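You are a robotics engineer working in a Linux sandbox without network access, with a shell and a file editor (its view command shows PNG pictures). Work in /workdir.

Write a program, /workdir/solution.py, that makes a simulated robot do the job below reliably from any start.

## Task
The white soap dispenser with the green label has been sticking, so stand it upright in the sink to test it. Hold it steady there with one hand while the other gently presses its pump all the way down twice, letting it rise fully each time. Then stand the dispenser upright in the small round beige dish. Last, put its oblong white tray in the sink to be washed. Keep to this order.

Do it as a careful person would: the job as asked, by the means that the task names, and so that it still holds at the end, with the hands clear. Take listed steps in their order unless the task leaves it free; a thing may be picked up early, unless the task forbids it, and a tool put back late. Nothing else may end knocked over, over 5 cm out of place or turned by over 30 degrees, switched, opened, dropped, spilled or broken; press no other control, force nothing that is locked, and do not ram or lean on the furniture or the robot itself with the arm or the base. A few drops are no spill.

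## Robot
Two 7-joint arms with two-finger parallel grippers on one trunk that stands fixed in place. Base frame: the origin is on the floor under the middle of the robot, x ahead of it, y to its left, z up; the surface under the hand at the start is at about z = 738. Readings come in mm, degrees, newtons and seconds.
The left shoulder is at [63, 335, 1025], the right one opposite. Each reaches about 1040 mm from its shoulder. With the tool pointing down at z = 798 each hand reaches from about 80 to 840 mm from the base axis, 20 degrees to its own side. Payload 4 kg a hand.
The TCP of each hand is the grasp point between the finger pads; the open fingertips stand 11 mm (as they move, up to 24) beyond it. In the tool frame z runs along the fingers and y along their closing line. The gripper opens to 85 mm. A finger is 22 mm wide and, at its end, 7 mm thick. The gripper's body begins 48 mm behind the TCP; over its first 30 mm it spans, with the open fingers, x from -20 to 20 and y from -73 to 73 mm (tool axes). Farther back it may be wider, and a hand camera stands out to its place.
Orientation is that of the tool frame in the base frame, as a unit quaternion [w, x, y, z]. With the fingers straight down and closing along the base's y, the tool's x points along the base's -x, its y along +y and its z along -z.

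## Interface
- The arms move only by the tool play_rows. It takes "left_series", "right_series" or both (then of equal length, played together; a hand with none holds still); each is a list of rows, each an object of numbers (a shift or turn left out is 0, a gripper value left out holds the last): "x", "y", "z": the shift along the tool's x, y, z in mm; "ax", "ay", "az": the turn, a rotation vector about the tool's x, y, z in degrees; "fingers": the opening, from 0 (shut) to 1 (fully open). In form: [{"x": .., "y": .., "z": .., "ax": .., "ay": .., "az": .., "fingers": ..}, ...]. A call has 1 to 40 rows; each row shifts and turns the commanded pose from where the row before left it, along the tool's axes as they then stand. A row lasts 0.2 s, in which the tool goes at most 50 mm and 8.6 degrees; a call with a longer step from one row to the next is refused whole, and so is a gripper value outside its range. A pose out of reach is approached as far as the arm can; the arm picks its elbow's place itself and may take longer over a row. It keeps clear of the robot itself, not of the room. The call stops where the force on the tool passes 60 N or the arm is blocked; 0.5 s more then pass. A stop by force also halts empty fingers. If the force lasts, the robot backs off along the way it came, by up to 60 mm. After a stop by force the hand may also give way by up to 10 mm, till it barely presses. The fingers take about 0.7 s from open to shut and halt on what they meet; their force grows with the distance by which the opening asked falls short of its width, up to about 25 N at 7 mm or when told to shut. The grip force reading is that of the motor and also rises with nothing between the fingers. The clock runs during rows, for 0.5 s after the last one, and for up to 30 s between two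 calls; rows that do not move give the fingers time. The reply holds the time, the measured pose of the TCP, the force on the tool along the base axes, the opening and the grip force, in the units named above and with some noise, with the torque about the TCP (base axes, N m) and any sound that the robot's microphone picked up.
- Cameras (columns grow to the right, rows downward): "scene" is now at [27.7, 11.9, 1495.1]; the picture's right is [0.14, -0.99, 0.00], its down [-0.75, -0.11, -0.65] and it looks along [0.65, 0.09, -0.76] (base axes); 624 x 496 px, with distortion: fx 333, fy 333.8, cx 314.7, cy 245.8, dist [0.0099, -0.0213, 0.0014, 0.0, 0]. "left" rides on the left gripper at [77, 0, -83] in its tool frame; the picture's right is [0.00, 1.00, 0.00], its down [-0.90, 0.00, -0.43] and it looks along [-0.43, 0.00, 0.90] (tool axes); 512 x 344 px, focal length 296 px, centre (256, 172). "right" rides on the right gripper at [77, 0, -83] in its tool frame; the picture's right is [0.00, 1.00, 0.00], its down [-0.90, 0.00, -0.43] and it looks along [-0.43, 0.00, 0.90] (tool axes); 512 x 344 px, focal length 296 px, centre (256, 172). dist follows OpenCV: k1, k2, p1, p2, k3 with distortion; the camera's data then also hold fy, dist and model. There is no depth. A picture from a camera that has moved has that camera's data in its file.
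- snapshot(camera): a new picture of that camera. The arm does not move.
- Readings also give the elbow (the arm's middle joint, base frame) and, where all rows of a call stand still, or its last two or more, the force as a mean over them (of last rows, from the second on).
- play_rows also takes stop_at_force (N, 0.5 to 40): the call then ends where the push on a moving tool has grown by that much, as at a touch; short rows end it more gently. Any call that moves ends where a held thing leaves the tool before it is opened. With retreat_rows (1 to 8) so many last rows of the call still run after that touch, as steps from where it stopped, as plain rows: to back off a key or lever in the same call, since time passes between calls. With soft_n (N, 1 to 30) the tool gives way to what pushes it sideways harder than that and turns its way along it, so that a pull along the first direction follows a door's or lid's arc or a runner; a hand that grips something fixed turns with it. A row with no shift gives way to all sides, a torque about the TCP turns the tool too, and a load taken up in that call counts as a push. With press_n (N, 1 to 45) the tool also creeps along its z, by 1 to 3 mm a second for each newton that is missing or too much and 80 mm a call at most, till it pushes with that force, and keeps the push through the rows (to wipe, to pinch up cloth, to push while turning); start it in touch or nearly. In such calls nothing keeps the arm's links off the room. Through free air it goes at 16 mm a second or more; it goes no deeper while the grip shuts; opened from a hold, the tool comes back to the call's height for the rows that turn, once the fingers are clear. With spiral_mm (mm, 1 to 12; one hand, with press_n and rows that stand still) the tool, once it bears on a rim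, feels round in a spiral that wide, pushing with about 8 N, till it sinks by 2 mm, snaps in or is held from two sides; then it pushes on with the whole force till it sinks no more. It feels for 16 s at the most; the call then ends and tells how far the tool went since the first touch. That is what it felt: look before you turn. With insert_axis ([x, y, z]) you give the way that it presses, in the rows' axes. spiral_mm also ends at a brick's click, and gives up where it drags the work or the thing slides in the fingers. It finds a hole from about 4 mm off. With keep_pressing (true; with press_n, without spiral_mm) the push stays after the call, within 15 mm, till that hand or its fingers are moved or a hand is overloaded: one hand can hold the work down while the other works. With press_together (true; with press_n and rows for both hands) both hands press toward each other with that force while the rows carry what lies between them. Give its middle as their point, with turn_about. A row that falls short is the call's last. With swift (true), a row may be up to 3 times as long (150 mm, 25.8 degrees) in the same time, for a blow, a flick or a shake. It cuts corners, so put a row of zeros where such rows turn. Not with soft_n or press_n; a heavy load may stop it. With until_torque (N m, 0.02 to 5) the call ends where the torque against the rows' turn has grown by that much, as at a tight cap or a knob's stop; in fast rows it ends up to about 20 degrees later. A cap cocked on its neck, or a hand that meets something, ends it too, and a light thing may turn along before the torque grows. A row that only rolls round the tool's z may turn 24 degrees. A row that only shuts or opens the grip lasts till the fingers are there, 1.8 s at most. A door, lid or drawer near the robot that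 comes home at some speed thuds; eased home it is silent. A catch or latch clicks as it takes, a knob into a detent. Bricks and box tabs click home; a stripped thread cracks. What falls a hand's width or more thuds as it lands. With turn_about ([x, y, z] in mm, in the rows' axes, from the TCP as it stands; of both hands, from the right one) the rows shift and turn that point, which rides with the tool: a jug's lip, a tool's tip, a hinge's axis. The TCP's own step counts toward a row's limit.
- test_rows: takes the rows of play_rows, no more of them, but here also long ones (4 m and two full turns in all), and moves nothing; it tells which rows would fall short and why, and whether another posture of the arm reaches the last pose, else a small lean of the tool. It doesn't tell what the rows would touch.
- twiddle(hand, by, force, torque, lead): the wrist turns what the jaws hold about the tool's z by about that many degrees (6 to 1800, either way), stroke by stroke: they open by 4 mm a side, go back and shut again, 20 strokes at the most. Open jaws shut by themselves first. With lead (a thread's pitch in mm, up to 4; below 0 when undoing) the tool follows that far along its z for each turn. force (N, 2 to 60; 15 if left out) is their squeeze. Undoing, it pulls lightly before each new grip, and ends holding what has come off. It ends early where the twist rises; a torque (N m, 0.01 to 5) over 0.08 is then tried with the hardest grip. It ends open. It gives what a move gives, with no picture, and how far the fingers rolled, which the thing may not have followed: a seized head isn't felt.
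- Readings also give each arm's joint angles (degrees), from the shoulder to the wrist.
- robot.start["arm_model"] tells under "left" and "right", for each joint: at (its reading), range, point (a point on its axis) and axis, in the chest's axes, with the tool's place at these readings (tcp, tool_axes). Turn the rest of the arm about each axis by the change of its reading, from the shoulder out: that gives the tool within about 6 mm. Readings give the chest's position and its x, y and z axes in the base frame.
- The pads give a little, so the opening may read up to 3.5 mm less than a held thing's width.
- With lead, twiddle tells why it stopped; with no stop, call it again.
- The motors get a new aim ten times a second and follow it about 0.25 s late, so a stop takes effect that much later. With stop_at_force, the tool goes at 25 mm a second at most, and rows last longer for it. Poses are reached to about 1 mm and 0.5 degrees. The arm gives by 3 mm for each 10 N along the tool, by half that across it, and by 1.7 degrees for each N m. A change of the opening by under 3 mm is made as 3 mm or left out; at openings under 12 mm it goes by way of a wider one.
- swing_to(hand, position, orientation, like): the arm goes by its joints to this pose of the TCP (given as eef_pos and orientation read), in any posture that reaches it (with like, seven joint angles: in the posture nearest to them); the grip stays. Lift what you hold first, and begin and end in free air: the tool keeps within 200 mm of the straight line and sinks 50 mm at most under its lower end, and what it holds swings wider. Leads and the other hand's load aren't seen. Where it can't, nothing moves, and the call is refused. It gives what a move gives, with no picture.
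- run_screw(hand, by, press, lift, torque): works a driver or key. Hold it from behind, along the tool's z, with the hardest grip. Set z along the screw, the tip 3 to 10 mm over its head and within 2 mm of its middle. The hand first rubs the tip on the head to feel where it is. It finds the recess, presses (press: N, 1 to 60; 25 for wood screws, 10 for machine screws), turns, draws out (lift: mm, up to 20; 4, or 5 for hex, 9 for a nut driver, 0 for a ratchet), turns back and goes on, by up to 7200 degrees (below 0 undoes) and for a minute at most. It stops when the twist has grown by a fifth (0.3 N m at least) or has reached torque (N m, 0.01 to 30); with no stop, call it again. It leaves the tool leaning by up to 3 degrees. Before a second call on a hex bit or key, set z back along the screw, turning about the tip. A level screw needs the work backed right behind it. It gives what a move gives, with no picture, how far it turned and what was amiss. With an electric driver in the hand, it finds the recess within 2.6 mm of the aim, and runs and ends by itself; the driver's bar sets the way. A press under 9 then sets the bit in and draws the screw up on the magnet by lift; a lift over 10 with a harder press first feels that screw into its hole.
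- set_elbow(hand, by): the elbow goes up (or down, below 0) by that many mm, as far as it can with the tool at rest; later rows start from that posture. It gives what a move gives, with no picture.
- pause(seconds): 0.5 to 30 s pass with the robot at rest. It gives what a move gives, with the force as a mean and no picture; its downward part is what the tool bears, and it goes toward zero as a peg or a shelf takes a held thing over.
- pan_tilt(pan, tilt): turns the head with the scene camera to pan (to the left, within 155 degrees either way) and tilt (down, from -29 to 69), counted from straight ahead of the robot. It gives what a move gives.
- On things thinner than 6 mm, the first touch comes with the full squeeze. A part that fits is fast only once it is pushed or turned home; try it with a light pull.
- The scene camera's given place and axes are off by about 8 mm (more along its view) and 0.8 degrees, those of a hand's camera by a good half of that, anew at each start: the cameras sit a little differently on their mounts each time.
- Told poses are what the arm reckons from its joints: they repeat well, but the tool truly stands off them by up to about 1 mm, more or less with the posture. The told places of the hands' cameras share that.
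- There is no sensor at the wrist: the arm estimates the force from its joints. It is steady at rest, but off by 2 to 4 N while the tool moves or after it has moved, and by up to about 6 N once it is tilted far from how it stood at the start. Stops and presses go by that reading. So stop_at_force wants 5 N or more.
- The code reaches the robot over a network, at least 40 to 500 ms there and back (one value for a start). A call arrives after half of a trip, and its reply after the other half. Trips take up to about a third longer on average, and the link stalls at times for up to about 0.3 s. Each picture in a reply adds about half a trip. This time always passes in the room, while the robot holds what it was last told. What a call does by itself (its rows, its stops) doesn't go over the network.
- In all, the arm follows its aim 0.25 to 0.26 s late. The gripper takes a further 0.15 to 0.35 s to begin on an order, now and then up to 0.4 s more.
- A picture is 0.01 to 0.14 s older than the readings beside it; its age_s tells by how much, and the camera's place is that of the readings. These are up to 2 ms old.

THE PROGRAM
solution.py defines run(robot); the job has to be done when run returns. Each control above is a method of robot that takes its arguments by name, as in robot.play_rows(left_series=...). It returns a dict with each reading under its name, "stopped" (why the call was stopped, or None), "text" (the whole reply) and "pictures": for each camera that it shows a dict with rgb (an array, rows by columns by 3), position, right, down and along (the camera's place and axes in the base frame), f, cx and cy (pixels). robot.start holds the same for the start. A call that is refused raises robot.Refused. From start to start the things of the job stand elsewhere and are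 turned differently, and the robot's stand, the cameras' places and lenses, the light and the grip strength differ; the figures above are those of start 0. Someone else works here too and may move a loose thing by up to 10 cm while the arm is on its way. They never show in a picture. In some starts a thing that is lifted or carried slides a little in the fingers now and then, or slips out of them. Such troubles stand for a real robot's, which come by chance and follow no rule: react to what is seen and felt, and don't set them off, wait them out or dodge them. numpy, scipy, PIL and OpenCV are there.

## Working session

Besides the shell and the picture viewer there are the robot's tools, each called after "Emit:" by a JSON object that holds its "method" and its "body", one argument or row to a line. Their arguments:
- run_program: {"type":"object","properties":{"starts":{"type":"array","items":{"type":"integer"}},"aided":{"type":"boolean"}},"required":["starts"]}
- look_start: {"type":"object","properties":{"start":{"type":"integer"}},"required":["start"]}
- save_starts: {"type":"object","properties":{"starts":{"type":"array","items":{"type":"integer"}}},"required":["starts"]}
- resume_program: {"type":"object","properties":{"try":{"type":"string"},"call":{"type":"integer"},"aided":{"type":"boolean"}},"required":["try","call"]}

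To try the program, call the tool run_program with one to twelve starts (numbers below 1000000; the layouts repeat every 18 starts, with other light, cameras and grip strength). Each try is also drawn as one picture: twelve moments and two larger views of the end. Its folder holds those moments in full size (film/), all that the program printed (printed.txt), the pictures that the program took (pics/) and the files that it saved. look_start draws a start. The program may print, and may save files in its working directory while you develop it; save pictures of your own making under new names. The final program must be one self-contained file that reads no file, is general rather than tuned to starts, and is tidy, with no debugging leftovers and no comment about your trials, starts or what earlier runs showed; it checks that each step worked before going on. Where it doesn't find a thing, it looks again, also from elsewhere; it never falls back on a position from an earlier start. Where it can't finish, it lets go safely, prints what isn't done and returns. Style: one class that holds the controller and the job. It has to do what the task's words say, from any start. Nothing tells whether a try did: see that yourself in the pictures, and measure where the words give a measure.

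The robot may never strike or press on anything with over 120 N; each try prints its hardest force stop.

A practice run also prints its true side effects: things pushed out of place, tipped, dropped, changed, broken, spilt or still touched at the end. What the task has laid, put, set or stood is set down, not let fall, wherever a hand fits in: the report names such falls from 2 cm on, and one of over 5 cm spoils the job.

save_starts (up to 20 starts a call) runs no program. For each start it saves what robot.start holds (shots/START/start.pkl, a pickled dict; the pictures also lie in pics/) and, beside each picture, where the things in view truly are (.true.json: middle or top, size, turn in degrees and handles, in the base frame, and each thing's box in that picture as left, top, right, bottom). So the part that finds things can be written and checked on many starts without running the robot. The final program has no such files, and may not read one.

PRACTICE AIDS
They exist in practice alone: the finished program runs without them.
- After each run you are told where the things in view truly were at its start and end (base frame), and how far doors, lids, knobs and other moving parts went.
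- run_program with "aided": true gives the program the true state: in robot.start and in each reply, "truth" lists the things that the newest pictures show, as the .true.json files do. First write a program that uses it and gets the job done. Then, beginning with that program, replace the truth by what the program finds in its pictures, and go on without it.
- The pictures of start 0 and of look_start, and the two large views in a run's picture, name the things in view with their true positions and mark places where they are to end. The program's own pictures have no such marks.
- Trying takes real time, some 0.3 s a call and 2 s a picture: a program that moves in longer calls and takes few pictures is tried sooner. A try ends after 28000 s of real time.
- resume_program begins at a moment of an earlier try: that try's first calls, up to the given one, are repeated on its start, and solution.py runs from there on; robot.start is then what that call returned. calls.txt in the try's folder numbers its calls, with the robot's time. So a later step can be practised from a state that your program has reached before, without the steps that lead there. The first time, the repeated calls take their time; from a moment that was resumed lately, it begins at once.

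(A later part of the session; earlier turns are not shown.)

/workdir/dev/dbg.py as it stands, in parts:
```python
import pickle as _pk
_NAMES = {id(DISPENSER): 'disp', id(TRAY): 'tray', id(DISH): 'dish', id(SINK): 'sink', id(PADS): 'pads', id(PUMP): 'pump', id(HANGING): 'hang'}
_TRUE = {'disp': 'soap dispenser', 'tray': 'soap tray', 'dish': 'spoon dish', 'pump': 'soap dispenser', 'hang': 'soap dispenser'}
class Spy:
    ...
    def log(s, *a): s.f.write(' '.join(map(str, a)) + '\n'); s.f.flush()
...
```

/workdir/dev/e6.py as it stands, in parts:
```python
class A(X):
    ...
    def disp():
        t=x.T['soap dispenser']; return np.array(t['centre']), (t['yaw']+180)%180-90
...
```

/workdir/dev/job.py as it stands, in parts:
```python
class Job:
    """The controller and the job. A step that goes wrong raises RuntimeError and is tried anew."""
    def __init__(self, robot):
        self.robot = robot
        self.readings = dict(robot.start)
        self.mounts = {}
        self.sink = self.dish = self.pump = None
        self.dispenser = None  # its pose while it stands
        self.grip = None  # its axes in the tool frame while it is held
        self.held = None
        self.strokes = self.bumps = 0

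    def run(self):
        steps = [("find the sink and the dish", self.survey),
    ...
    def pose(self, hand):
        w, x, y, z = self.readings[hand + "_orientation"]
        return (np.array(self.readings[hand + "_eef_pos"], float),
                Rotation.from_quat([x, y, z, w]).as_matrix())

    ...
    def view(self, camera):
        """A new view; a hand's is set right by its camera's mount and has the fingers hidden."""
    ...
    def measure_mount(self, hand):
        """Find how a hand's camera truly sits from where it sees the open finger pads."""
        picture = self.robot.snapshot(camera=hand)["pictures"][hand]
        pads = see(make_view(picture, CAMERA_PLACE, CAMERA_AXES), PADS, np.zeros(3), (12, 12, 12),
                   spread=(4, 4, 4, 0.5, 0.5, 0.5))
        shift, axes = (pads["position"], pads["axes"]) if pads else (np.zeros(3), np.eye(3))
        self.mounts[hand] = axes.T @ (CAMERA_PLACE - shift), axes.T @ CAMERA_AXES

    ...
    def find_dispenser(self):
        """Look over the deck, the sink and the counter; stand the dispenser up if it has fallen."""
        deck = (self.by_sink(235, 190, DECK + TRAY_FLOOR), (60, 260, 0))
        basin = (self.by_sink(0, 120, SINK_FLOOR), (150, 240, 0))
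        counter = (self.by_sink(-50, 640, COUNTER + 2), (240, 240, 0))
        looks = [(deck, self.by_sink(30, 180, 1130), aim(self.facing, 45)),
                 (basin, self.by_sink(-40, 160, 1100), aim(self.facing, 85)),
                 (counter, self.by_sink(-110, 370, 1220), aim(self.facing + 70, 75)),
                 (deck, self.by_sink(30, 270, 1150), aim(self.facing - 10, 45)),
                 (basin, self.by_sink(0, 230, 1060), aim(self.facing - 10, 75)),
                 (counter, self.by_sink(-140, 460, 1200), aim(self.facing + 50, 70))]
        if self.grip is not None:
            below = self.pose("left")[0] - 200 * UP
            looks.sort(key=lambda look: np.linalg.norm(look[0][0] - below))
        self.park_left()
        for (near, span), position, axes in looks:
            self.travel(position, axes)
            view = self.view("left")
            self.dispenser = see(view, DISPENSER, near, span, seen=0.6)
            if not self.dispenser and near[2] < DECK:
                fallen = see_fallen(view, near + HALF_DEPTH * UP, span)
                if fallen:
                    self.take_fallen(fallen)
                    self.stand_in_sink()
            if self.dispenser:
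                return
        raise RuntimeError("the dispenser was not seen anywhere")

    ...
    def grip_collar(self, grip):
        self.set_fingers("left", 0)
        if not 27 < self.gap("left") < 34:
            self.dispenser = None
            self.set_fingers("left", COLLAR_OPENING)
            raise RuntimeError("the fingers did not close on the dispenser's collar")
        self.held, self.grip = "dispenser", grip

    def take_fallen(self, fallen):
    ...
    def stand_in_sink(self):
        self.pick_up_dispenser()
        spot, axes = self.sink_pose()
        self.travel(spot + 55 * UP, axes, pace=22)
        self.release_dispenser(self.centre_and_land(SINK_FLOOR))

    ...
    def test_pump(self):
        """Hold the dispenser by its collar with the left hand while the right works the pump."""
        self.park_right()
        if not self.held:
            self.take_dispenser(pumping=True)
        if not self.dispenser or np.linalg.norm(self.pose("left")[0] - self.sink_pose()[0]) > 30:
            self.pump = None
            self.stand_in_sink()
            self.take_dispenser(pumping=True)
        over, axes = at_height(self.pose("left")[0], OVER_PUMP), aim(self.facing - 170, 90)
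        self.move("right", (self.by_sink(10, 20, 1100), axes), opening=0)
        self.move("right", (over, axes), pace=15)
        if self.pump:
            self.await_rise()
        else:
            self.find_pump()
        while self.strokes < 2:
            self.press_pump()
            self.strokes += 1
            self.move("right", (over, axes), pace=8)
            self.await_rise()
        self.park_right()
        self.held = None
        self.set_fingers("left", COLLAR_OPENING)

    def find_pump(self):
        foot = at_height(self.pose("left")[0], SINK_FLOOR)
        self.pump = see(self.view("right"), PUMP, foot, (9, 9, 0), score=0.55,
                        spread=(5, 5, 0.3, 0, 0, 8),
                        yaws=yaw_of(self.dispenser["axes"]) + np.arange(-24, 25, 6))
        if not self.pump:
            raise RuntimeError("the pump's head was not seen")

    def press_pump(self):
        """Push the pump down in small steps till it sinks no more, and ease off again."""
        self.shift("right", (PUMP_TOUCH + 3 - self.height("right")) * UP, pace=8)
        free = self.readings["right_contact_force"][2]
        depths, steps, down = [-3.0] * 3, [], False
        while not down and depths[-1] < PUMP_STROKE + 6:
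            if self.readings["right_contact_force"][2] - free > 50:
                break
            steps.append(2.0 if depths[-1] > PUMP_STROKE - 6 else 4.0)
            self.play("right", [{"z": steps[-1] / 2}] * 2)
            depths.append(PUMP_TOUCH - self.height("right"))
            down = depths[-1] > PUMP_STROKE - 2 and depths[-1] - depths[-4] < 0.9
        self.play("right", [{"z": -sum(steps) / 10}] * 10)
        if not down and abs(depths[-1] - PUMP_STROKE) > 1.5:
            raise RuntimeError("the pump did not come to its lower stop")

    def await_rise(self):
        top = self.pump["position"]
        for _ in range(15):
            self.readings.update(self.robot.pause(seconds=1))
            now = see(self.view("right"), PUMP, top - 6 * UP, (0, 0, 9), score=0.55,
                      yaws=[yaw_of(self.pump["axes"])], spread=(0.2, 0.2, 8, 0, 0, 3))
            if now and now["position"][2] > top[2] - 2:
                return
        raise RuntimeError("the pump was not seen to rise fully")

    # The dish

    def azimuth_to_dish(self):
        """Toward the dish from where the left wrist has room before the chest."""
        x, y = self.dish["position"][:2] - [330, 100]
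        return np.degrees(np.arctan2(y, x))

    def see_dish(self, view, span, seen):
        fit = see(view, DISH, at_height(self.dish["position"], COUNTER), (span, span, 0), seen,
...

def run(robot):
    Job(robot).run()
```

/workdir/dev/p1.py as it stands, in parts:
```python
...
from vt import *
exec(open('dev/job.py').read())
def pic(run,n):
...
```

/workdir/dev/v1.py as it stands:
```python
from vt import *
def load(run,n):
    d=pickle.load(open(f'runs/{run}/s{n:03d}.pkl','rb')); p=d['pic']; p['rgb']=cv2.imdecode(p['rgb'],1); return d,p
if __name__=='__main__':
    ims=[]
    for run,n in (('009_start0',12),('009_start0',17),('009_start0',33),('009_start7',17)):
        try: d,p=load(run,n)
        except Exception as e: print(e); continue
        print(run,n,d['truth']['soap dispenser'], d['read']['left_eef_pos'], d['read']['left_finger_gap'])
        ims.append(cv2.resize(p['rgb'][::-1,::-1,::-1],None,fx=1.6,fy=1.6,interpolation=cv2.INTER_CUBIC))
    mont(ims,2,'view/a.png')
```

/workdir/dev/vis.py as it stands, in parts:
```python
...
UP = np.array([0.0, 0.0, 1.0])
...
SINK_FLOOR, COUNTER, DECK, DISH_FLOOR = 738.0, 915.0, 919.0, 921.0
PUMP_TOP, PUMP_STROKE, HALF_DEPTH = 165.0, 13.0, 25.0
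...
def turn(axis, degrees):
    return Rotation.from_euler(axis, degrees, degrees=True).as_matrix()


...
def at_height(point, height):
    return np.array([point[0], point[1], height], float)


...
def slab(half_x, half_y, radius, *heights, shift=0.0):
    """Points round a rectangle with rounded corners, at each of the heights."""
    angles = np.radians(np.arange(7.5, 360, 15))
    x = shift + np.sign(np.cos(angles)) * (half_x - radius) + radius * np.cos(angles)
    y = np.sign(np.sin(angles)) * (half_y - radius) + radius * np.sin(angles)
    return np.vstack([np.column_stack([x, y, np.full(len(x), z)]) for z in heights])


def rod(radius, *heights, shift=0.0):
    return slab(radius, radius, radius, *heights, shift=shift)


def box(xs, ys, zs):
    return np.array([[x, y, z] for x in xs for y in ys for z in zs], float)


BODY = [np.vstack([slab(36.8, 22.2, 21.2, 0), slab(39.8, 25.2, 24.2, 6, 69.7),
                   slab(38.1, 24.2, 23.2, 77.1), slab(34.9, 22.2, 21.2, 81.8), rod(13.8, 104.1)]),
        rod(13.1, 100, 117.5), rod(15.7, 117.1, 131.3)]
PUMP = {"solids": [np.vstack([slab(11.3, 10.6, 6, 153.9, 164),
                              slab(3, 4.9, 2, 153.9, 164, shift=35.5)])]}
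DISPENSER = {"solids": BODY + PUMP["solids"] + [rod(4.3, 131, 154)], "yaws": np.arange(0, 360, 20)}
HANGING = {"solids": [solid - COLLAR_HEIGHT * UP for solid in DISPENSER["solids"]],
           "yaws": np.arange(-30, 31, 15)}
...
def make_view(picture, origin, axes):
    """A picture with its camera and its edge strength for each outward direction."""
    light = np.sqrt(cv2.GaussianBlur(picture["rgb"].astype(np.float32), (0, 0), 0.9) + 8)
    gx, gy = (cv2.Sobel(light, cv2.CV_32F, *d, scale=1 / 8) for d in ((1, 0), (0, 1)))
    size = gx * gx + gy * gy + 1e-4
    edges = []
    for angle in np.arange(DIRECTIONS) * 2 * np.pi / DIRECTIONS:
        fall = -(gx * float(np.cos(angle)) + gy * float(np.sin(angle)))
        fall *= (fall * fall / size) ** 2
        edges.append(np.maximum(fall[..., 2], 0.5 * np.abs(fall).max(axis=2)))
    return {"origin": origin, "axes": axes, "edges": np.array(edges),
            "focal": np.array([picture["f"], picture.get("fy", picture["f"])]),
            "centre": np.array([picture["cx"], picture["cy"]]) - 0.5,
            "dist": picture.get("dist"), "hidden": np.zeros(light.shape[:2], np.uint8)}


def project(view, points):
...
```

View /workdir/view/a.png

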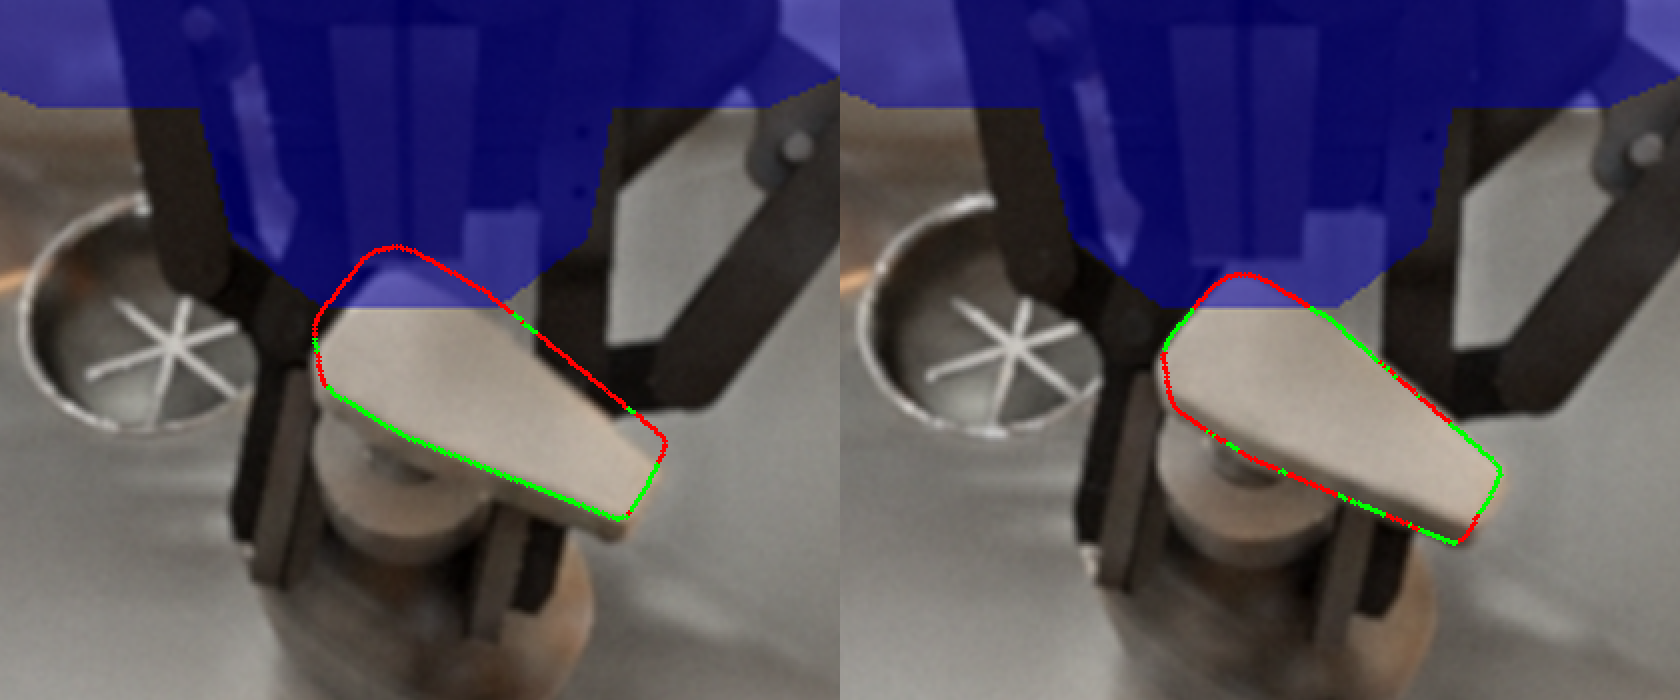

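```bash
cd /workdir; cat > dev/p2.py <<'E'
import sys,json,glob,os; sys.path.insert(0,'dev')
from v1 import *
def gray(p): return np.sqrt(cv2.GaussianBlur(p['rgb'].astype(np.float32),(0,0),0.9)+8).mean(2)
def sag(before,after,pump,shift=0):
    grid=box(np.arange(-14,42),np.arange(-14,15),[PUMP_TOP])@pump['axes'].T+pump['position']
    look=lambda v,g: cv2.remap(v['light'],project(v,g).astype(np.float32)[None],None,cv2.INTER_LINEAR).ravel()
    drops=np.arange(-4,15,.25)
    L=[np.corrcoef(look(before,grid),look(after,grid+shift-d*UP))[0,1] for d in drops]
    return drops[np.argmax(L)],max(L)
out=[]
for run in sorted(glob.glob('runs/0[23]*_start*')):
    if not os.path.exists(run+'/fits.pkl'): continue
    fits=[f for f in pickle.load(open(run+'/fits.pkl','rb')) if f[1]=='pump']
    if len(fits)<2: continue
    V=[]
    for f in fits:
        d,p=load(run[5:],f[0]); v=make_view(p,f[3],f[4]); v['light']=gray(p); v['left']=np.array(d['read']['left_eef_pos']); v['elbow']=d['read']['left_elbow']; v['q']=d['read']['left_joint angles']; V.append(v)
    row=[(sag(V[0],v,fits[0][2]),sag(V[0],v,fits[0][2],(v['left']-V[0]['left'])*[1,1,0]),f[2]['position'][2]-fits[0][2]['position'][2]) for v,f in zip(V[1:],fits[1:])]
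    print(run[5:],'elbow',np.round(V[0]['elbow']),'q6 %.0f'%V[0]['q'][5],' | '.join('%.2f %.3f / %.2f %.3f (fit %.1f)'%(*a,*b,-c) for a,b,c in row[:3]))
E
python3 dev/p2.py
```

```text
020_start37 elbow [ 276.   84. 1289.] q6 43 0.00 0.996 / 0.00 0.997 (fit -0.1) | 0.50 0.995 / 0.50 0.993 (fit 0.1)
020_start40 elbow [ 367.  230. 1295.] q6 46 -1.00 0.981 / -1.25 0.986 (fit -0.9) | -1.25 0.992 / -1.50 0.992 (fit -0.6)
020_start42 elbow [ 114.  -53. 1191.] q6 17 0.25 0.994 / 0.00 0.983 (fit 0.2) | 0.75 0.991 / -0.50 0.993 (fit 0.5)
020_start43 elbow [ 374.  244. 1292.] q6 44 0.50 0.987 / 0.75 0.990 (fit -3.0) | 1.50 0.981 / 1.75 0.981 (fit -3.0)
020_start44 elbow [ 426.  341. 1232.] q6 34 1.00 0.982 / 1.00 0.982 (fit 0.0) | 0.00 0.978 / -0.25 0.978 (fit 0.0) | 0.25 0.977 / 0.25 0.976 (fit -0.0)
020_start9 elbow [ 166.  -31. 1213.] q6 20 1.00 0.995 / 0.50 0.993 (fit 0.9) | 0.50 0.997 / 0.00 0.994 (fit 0.5)
022_start42 elbow [ 324.  126. 1281.] q6 54 0.25 0.994 / 0.50 0.990 (fit 0.2) | 0.50 0.993 / 0.50 0.989 (fit 0.2)
022_start43 elbow [ 315.  151. 1308.] q6 48 0.00 0.986 / 0.00 0.985 (fit 0.3) | 0.25 0.981 / 0.00 0.982 (fit 0.7)
022_start44 elbow [ 351.  192. 1295.] q6 40 0.75 0.988 / 0.00 0.982 (fit 0.7) | 0.75 0.987 / -0.50 0.981 (fit 1.3)
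022_start9 elbow [ 132.  -55. 1179.] q6 -10 0.25 0.987 / -0.50 0.986 (fit 0.8) | 0.00 0.994 / -0.75 0.993 (fit 0.8)
026_start18 elbow [ 292.  102. 1292.] q6 53 0.25 0.994 / 0.75 0.995 (fit -0.1) | 1.00 0.992 / 1.25 0.990 (fit 0.6)
026_start21 elbow [ 364.  163. 1263.] q6 58 0.75 0.998 / 1.00 0.995 (fit 1.2) | 0.50 0.993 / 1.00 0.993 (fit 1.2)
026_start22 elbow [ 300.   98. 1281.] q6 57 0.25 0.983 / 0.50 0.983 (fit 0.0) | 0.25 0.995 / 0.25 0.995 (fit 1.3) | 0.25 0.991 / 0.00 0.986 (fit 1.3)
026_start23 elbow [ 325.  118. 1273.] q6 52 0.50 0.996 / 0.25 0.996 (fit 0.9) | 0.25 0.995 / 0.25 0.994 (fit 0.1)
027_start18 elbow [ 300.  108. 1289.] q6 55 0.25 0.994 / -0.25 0.994 (fit 1.1) | 0.00 0.998 / -0.25 0.997 (fit 0.3)
027_start19 elbow [ 314.  114. 1281.] q6 51 0.75 0.987 / 1.25 0.993 (fit 0.9) | 0.25 0.979 / 0.75 0.991 (fit 0.5)
027_start21 elbow [ 329.  126. 1276.] q6 50 0.25 0.997 / 0.25 0.996 (fit 0.3) | 0.25 0.997 / 0.00 0.997 (fit 0.2)
027_start23 elbow [ 326.  115. 1270.] q6 54 0.50 0.992 / 0.00 0.990 (fit 1.2) | 0.25 0.994 / 0.00 0.994 (fit 0.6)
027_start24 elbow [ 317.   97. 1263.] q6 51 0.00 0.989 / -0.25 0.985 (fit 0.7) | 0.00 0.990 / -0.25 0.989 (fit -0.0)
027_start25 elbow [ 324.  165. 1308.] q6 47 0.00 0.983 / 0.25 0.984 (fit 0.6) | 0.25 0.991 / 0.25 0.991 (fit 1.1)
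027_start26 elbow [ 300.  100. 1283.] q6 -50 -0.25 0.992 / -0.75 0.991 (fit 0.5) | 0.00 0.995 / -0.25 0.991 (fit 0.8)
033_start13 elbow [ 311.   87. 1259.] q6 55 0.25 0.990 / 0.00 0.990 (fit 0.1) | -0.50 0.989 / -0.75 0.989 (fit -0.2)
033_start14 elbow [ 114.  -58. 1179.] q6 -7 -0.75 0.995 / -1.25 0.995 (fit -1.0) | 0.00 0.988 / -0.75 0.993 (fit -0.2)
033_start37 elbow [ 323.  126. 1282.] q6 52 -0.25 0.993 / -0.25 0.992 (fit -0.8) | 0.25 0.994 / 0.00 0.994 (fit -0.0)
033_start40 elbow [ 327.  164. 1304.] q6 49 0.00 0.985 / 0.25 0.986 (fit 1.0) | 0.25 0.991 / 0.50 0.991 (fit 1.4)
033_start42 elbow [ 325.  126. 1280.] q6 54 0.50 0.995 / 0.25 0.996 (fit 0.4) | 0.25 0.993 / -0.75 0.988 (fit 0.5)
033_start43 elbow [ 320.  160. 1309.] q6 48 -0.25 0.982 / 0.25 0.981 (fit 0.4) | 0.25 0.974 / 0.25 0.974 (fit 0.8)
033_start44 elbow [ 351.  194. 1297.] q6 40 0.50 0.994 / -0.25 0.994 (fit 1.1) | 0.50 0.994 / -0.25 0.994 (fit 1.2)
033_start9 elbow [ 135.  -55. 1178.] q6 -8 0.50 0.995 / 0.00 0.996 (fit 1.0) | 0.50 0.988 / -0.25 0.989 (fit 1.3)
```

```bash
cd /workdir; python3 - <<'E'
v=open('dev/vis.py').read()
v=v.replace('''PUMP = {"solids": [np.vstack([slab(11.3, 10.6, 6, 153.9, 164),
                              slab(3, 4.9, 2, 153.9, 164, shift=35.5)])]}
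DISPENSER = {"solids": BODY + PUMP["solids"] + [rod(4.3, 131, 154)], "yaws": np.arange(0, 360, 20)}
''','''PUMP = [np.vstack([slab(11.3, 10.6, 6, 153.9, 164), slab(3, 4.9, 2, 153.9, 164, shift=35.5)]),
        rod(4.3, 131, 154)]
DISPENSER = {"solids": BODY + PUMP, "yaws": np.arange(0, 360, 20)}
''')
v=v.replace('''    return {"origin": origin, "axes": axes, "edges": np.array(edges),
''','''    return {"origin": origin, "axes": axes, "light": light.mean(axis=2), "edges": np.array(edges),
''')
v=v.rstrip('\n')+'''


def sample(view, layer, points):
    pixels = project(view, points).astype(np.float32)
    return cv2.remap(view[layer], pixels[None], None, cv2.INTER_LINEAR)[0]


def pump_sag(before, after, foot, axes):
    """How far the pump's head has sunk between two views; the whole stroke if it is not there."""
    head = box(range(-14, 42), range(-14, 15), [PUMP_TOP]) @ axes.T + foot
    head = head[sample(before, "hidden", head) == 0]
    pattern = sample(before, "light", head)
    likeness, sag = max((np.corrcoef(pattern, sample(after, "light", head - sag * UP))[0, 1], sag)
                        for sag in np.arange(-4, PUMP_STROKE + 2, 0.25))
    return sag if likeness > 0.85 else PUMP_STROKE
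'''
open('dev/vis.py','w').write(v)
j=open('dev/job.py').read()
j=j.replace('''        self.sink = self.dish = self.pump = None
''','''        self.sink = self.dish = None
''')
j=j.replace('''        self.held = None
        self.strokes = self.bumps = 0
''','''        self.held = None
        self.pump_up = None  # the right hand's view of the pump before a stroke
        self.strokes = self.bumps = 0
''')
j=j.replace('''        self.held, self.grip = "dispenser", grip
''','''        self.held, self.grip, self.pump_up = "dispenser", grip, None
''')
j=j.replace('''            self.pump = None
            self.stand_in_sink()
''','''            self.stand_in_sink()
''')
j=j.replace('''        if self.pump:
            self.await_rise()
        else:
            self.find_pump()
''','''        if self.pump_up:
            self.await_rise()
        else:
            self.pump_up = self.view("right")
''')
a=j.index('    def find_pump(self):'); b=j.index('    def press_pump(self):')
j=j[:a]+j[b:]
a=j.index('    def await_rise(self):'); b=j.index('    # The dish')
j=j[:a]+'''    def await_rise(self):
        """Wait till the pump's head is back where it was before the strokes, and at rest."""
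        foot, last = at_height(self.pose("left")[0], SINK_FLOOR), PUMP_STROKE
        for _ in range(15):
            self.readings.update(self.robot.pause(seconds=1))
            sag = pump_sag(self.pump_up, self.view("right"), foot, self.dispenser["axes"])
            if sag < 2.6 and last - sag < 0.3:
                return
            last = sag
        raise RuntimeError("the pump was not seen to rise fully")

'''+j[b:]
open('dev/job.py','w').write(j)
d=open('dev/dbg.py').read()
d=d.replace(" id(PUMP): 'pump',","")
d=d.replace("def run(robot):","""_sag = pump_sag
def pump_sag(*a):
    s = _sag(*a); _spy.log('   SAG', _spy.shot, s); return s
def run(robot):""")
open('dev/dbg.py','w').write(d)
E
cat > dev/p3.py <<'E'
import sys,json,glob,os; sys.path.insert(0,'dev')
from v1 import *
def fake_down(p,v,fit,d):
    """paste the head d mm lower"""
    P=PUMP[0]@fit['axes'].T+fit['position']; rgb=p['rgb']
    m=cv2.fillConvexPoly(np.zeros(rgb.shape[:2],np.uint8),cv2.convexHull(project(v,P).round().astype(np.int32)),1)
    bg=cv2.inpaint(rgb,cv2.dilate(m,np.ones((5,5),np.uint8)),3,cv2.INPAINT_TELEA)
    Q=box((-14,42),(-14,15),[PUMP_TOP])@fit['axes'].T+fit['position']
    H=cv2.getPerspectiveTransform(project(v,Q).astype(np.float32),project(v,Q-d*UP).astype(np.float32))
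    sz=rgb.shape[1::-1]; m2=cv2.warpPerspective(cv2.dilate(m,np.ones((3,3),np.uint8)),H,sz)>0
    out=bg.copy(); out[m2]=cv2.warpPerspective(rgb,H,sz)[m2]; return dict(p,rgb=out)
S=[];D=[]
for run in sorted(glob.glob('runs/0[123]*_start*')):
    if not os.path.exists(run+'/fits.pkl'): continue
    al=pickle.load(open(run+'/fits.pkl','rb')); fits=[f for f in al if f[1]=='pump']
    if len(fits)<2: continue
    try: disp=[f for f in al if f[1]=='disp' and f[0]<fits[0][0]][-1][2]
    except IndexError: continue
    V=[]
    for f in fits[:3]:
        d,p=load(run[5:],f[0]); v=make_view(p,f[3],f[4]); H=v['hidden'].shape; v['hidden']=np.unpackbits(f[5])[:H[0]*H[1]].reshape(H); v['left']=np.array(d['read']['left_eef_pos']); v['p']=p; V.append(v)
    foot=at_height(V[0]['left'],SINK_FLOOR)
    s=[pump_sag(V[0],v,foot,disp['axes']) for v in V[1:]]; S+=s
    f=fits[1]; dn=[pump_sag(V[0],make_view(fake_down(V[1]['p'],V[1],f[2],k),f[3],f[4]),foot,disp['axes']) for k in (4,8,13)]; D.append(dn)
    if max(np.abs(s))>1.2 or min(dn)<3: print(run,s,dn)
S=np.array(S);D=np.array(D); print(len(S),'risen: mean %.2f sd %.2f max %.2f'%(S.mean(),S.std(),S.max()),'| down 4/8/13: min',D.min(0),'median',np.median(D,0))
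exec(open('dev/job.py').read())
def pic(run,n):
    f=glob.glob(f'runs/{run}/pics/{n:03d}_*.json')[0]; p=json.load(open(f)); p['rgb']=cv2.imread(f[:-4]+'png')[:,:,::-1].copy(); return p
class R:
    start={}
    def snapshot(s,camera): return {'pictures':{camera:s.p}}
r=R(); j=Job(r); run='034_start217'
r.p=pic(run,2); j.measure_mount('right'); j.readings['right_finger_gap']=0
r.p=pic(run,44); v=j.view('right')
for n in (71,74,76,93):
    r.p=pic(run,n); print(n,pump_sag(v,j.view('right'),np.array([663,-67,738.]),turn('z',62)),end='; ')
E
python3 dev/p3.py; awk 'length>100' dev/vis.py dev/job.py
```

```text
runs/012_start1 [np.float64(-0.25), np.float64(-0.75)] [np.float64(2.25), np.float64(6.25), np.float64(13.0)]
runs/012_start2 [np.float64(-0.5), np.float64(-1.0)] [np.float64(2.5), np.float64(7.25), np.float64(12.5)]
runs/012_start6 [np.float64(0.0), np.float64(-0.5)] [np.float64(2.5), np.float64(6.75), np.float64(13.25)]
runs/012_start7 [np.float64(1.25), np.float64(1.5)] [np.float64(5.0), np.float64(8.75), np.float64(13.25)]
runs/012_start8 [np.float64(-0.75), np.float64(-0.75)] [np.float64(2.25), np.float64(5.75), 13.0]
runs/015_start10 [np.float64(-1.0), np.float64(-0.75)] [np.float64(2.25), np.float64(6.75), np.float64(12.5)]
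runs/015_start12 [np.float64(-1.0), np.float64(-0.25)] [np.float64(2.5), np.float64(6.0), np.float64(10.75)]
runs/015_start15 [np.float64(0.25), np.float64(0.25)] [np.float64(2.75), np.float64(7.25), np.float64(13.0)]
runs/015_start20 [np.float64(0.0), np.float64(0.25)] [np.float64(2.0), np.float64(4.0), np.float64(14.25)]
runs/015_start3 [np.float64(-0.5), np.float64(-0.5)] [np.float64(2.0), np.float64(6.0), np.float64(12.25)]
runs/015_start9 [np.float64(-0.5), np.float64(0.0)] [np.float64(2.0), np.float64(6.0), np.float64(12.75)]
runs/016_start13 [np.float64(-1.0), np.float64(-0.5)] [np.float64(2.0), np.float64(6.5), np.float64(12.5)]
runs/016_start9 [np.float64(0.0), np.float64(0.0)] [np.float64(2.75), np.float64(7.5), np.float64(13.0)]
runs/017_start36 [np.float64(-0.5), np.float64(0.0)] [np.float64(2.5), np.float64(7.0), np.float64(12.5)]
runs/017_start38 [np.float64(1.25), np.float64(1.0)] [np.float64(4.25), np.float64(8.75), np.float64(13.75)]
runs/017_start39 [np.float64(-0.5), np.float64(-0.25)] [np.float64(2.25), np.float64(6.5), np.float64(12.75)]
runs/017_start41 [np.float64(-1.0), np.float64(-1.25)] [np.float64(1.25), np.float64(6.25), np.float64(12.0)]
runs/017_start44 [np.float64(-0.5), np.float64(-0.25)] [np.float64(2.75), np.float64(6.5), 13.0]
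runs/017_start45 [np.float64(-0.75), np.float64(-0.25)] [np.float64(1.75), np.float64(7.25), np.float64(13.0)]
runs/017_start47 [np.float64(0.0), np.float64(0.0)] [np.float64(2.5), np.float64(6.75), np.float64(13.25)]
runs/020_start40 [np.float64(0.0), np.float64(-0.25)] [np.float64(2.5), np.float64(7.25), np.float64(13.5)]
runs/020_start42 [np.float64(0.25), np.float64(0.75)] [np.float64(2.75), np.float64(6.5), 13.0]
runs/026_start21 [np.float64(0.75), np.float64(0.5)] [np.float64(2.5), np.float64(5.75), np.float64(10.25)]
128 risen: mean 0.12 sd 0.55 max 1.50 | down 4/8/13: min [ 1.2  4.  10.2] median [ 3.5  7.6 13. ]
71 0.25; 74 0.25; 76 0.25; 93 0.25; 
```

```bash
cd /workdir; cat > dev/marg.py <<'E'
import sys,re,glob,numpy as np
from collections import defaultdict
A=defaultdict(list)
for run in sorted(sum([glob.glob(f'runs/{r}_start*') for r in sys.argv[1:]],[])):
    try: L=open(run+'/log.txt').read().split('\n')
    except: continue
    S={}; z=1200; pos=None
    for l in L:
        m=re.match(r'(\d+) (\w+) l (\d+) ([\d.]+) (\[.*?\])',l)
        if m: pos=eval(m[5])
        m=re.match(r'\s+SEE (\w+) (\d+) (\[.*?\]) tilt (\d+) yaw (-?\d+) score ([\d.]+) seen ([\d.]+)',l)
        if m:
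            k,n,p,sc,se=m[1],int(m[2]),eval(m[3]),float(m[6]),float(m[7])
            if k=='dish': k+=' scene' if n<6 else ' under' if se<0.3 and pos[2]<1060 else ' other'
            if k in('disp','hang','tray'): k+=' sink' if p[2]<(905 if k!='hang' else 1000) and p[1]<250 and (k!='hang' or p[2]<960) else ' up'
            if (k,n) not in S or sc>S[k,n][0]: S[k,n]=(sc,se)
    for (k,n),(sc,se) in S.items(): A[k].append((sc,se,run[5:]+':%d'%n))
for k,v in sorted(A.items()):
    v.sort(); print(k,len(v),'median %.2f'%v[len(v)//2][0],'low',[f'{a}/{b} {c}' for a,b,c in v[:6]],'min seen',min(b for _,b,_ in v))
E
python3 dev/marg.py 015 016 017 020 022 033
```

```text
dish other 87 median 0.92 low ['0.81/0.5 033_start9:81', '0.82/0.63 016_start9:72', '0.83/0.54 020_start9:99', '0.83/0.6 022_start9:80', '0.85/0.47 016_start5:75', '0.85/0.73 015_start5:92'] min seen 0.39
dish scene 46 median 0.97 low ['0.9/1.0 017_start42:3', '0.9/1.0 020_start42:3', '0.9/1.0 022_start42:3', '0.9/1.0 033_start42:3', '0.91/1.0 017_start43:3', '0.91/1.0 020_start43:3'] min seen 1.0
dish under 41 median 0.93 low ['0.79/0.13 022_start9:85', '0.85/0.12 020_start9:104', '0.87/0.12 015_start17:75', '0.87/0.12 016_start9:77', '0.87/0.12 033_start9:86', '0.88/0.15 015_start3:80'] min seen 0.07
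disp sink 157 median 0.82 low ['0.43/0.81 022_start42:85', '0.43/0.96 022_start42:124', '0.45/0.88 022_start42:142', '0.45/1.0 022_start42:116', '0.48/0.97 022_start42:148', '0.49/1.0 022_start42:150'] min seen 0.3
disp up 337 median 0.90 low ['0.4/1.0 022_start42:134', '0.4/1.0 022_start42:156', '0.41/1.0 022_start42:130', '0.45/0.95 022_start42:108', '0.46/1.0 022_start42:126', '0.46/1.0 022_start42:136'] min seen 0.25
hang sink 71 median 0.87 low ['0.78/0.35 033_start40:83', '0.79/0.33 020_start42:18', '0.8/0.39 017_start41:18', '0.81/0.33 020_start42:76', '0.81/0.36 016_start13:18', '0.82/0.33 033_start44:99'] min seen 0.3
hang up 135 median 0.90 low ['0.83/0.42 017_start37:74', '0.84/0.33 020_start42:16', '0.84/0.38 022_start9:80', '0.85/0.33 022_start42:18', '0.85/0.33 033_start42:85', '0.85/0.36 016_start9:74'] min seen 0.31
pads 92 median 0.93 low ['0.89/1.0 015_start20:2', '0.9/1.0 015_start12:1', '0.9/1.0 017_start36:1', '0.9/1.0 017_start36:2', '0.9/1.0 017_start43:1', '0.9/1.0 020_start43:1'] min seen 0.84
pump 179 median 0.82 low ['0.63/0.66 020_start44:31', '0.64/0.64 020_start44:41', '0.66/0.65 020_start44:36', '0.68/0.55 020_start44:46', '0.71/0.45 020_start44:106', '0.71/0.45 020_start44:108'] min seen 0.43
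sink 46 median 0.74 low ['0.7/0.99 017_start40:3', '0.7/0.99 020_start40:3', '0.7/0.99 033_start40:3', '0.72/1.0 015_start17:3', '0.72/1.0 017_start44:3', '0.72/1.0 020_start44:3'] min seen 0.89
tray sink 40 median 0.95 low ['0.85/1.0 022_start43:106', '0.87/1.0 033_start9:111', '0.88/1.0 033_start43:108', '0.9/1.0 015_start11:128', '0.91/1.0 017_start37:106', '0.91/1.0 017_start43:99'] min seen 1.0
tray up 138 median 0.95 low ['0.88/0.61 022_start43:96', '0.88/0.69 020_start43:92', '0.88/0.7 017_start43:87', '0.89/0.6 015_start12:96', '0.89/0.61 017_start43:89', '0.89/0.61 033_start43:98'] min seen 0.6
```

```bash
cd /workdir; python3 dev/marg.py 015 016 017 020 033 | grep -E '^disp'; cat dev/vis.py dev/job.py dev/dbg.py > solution.py; python3 -c "import solution"
```

```text
disp sink 132 median 0.82 low ['0.62/0.33 015_start20:75', '0.64/0.34 015_start20:18', '0.66/0.37 015_start10:18', '0.66/0.77 020_start9:26', '0.67/0.76 020_start9:36', '0.69/0.75 020_start9:46'] min seen 0.3
disp up 303 median 0.90 low ['0.51/0.29 015_start14:81', '0.51/0.3 015_start14:74', '0.51/0.32 015_start14:79', '0.54/0.31 015_start14:72', '0.56/0.3 015_start14:92', '0.58/0.25 015_start14:88'] min seen 0.25
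```

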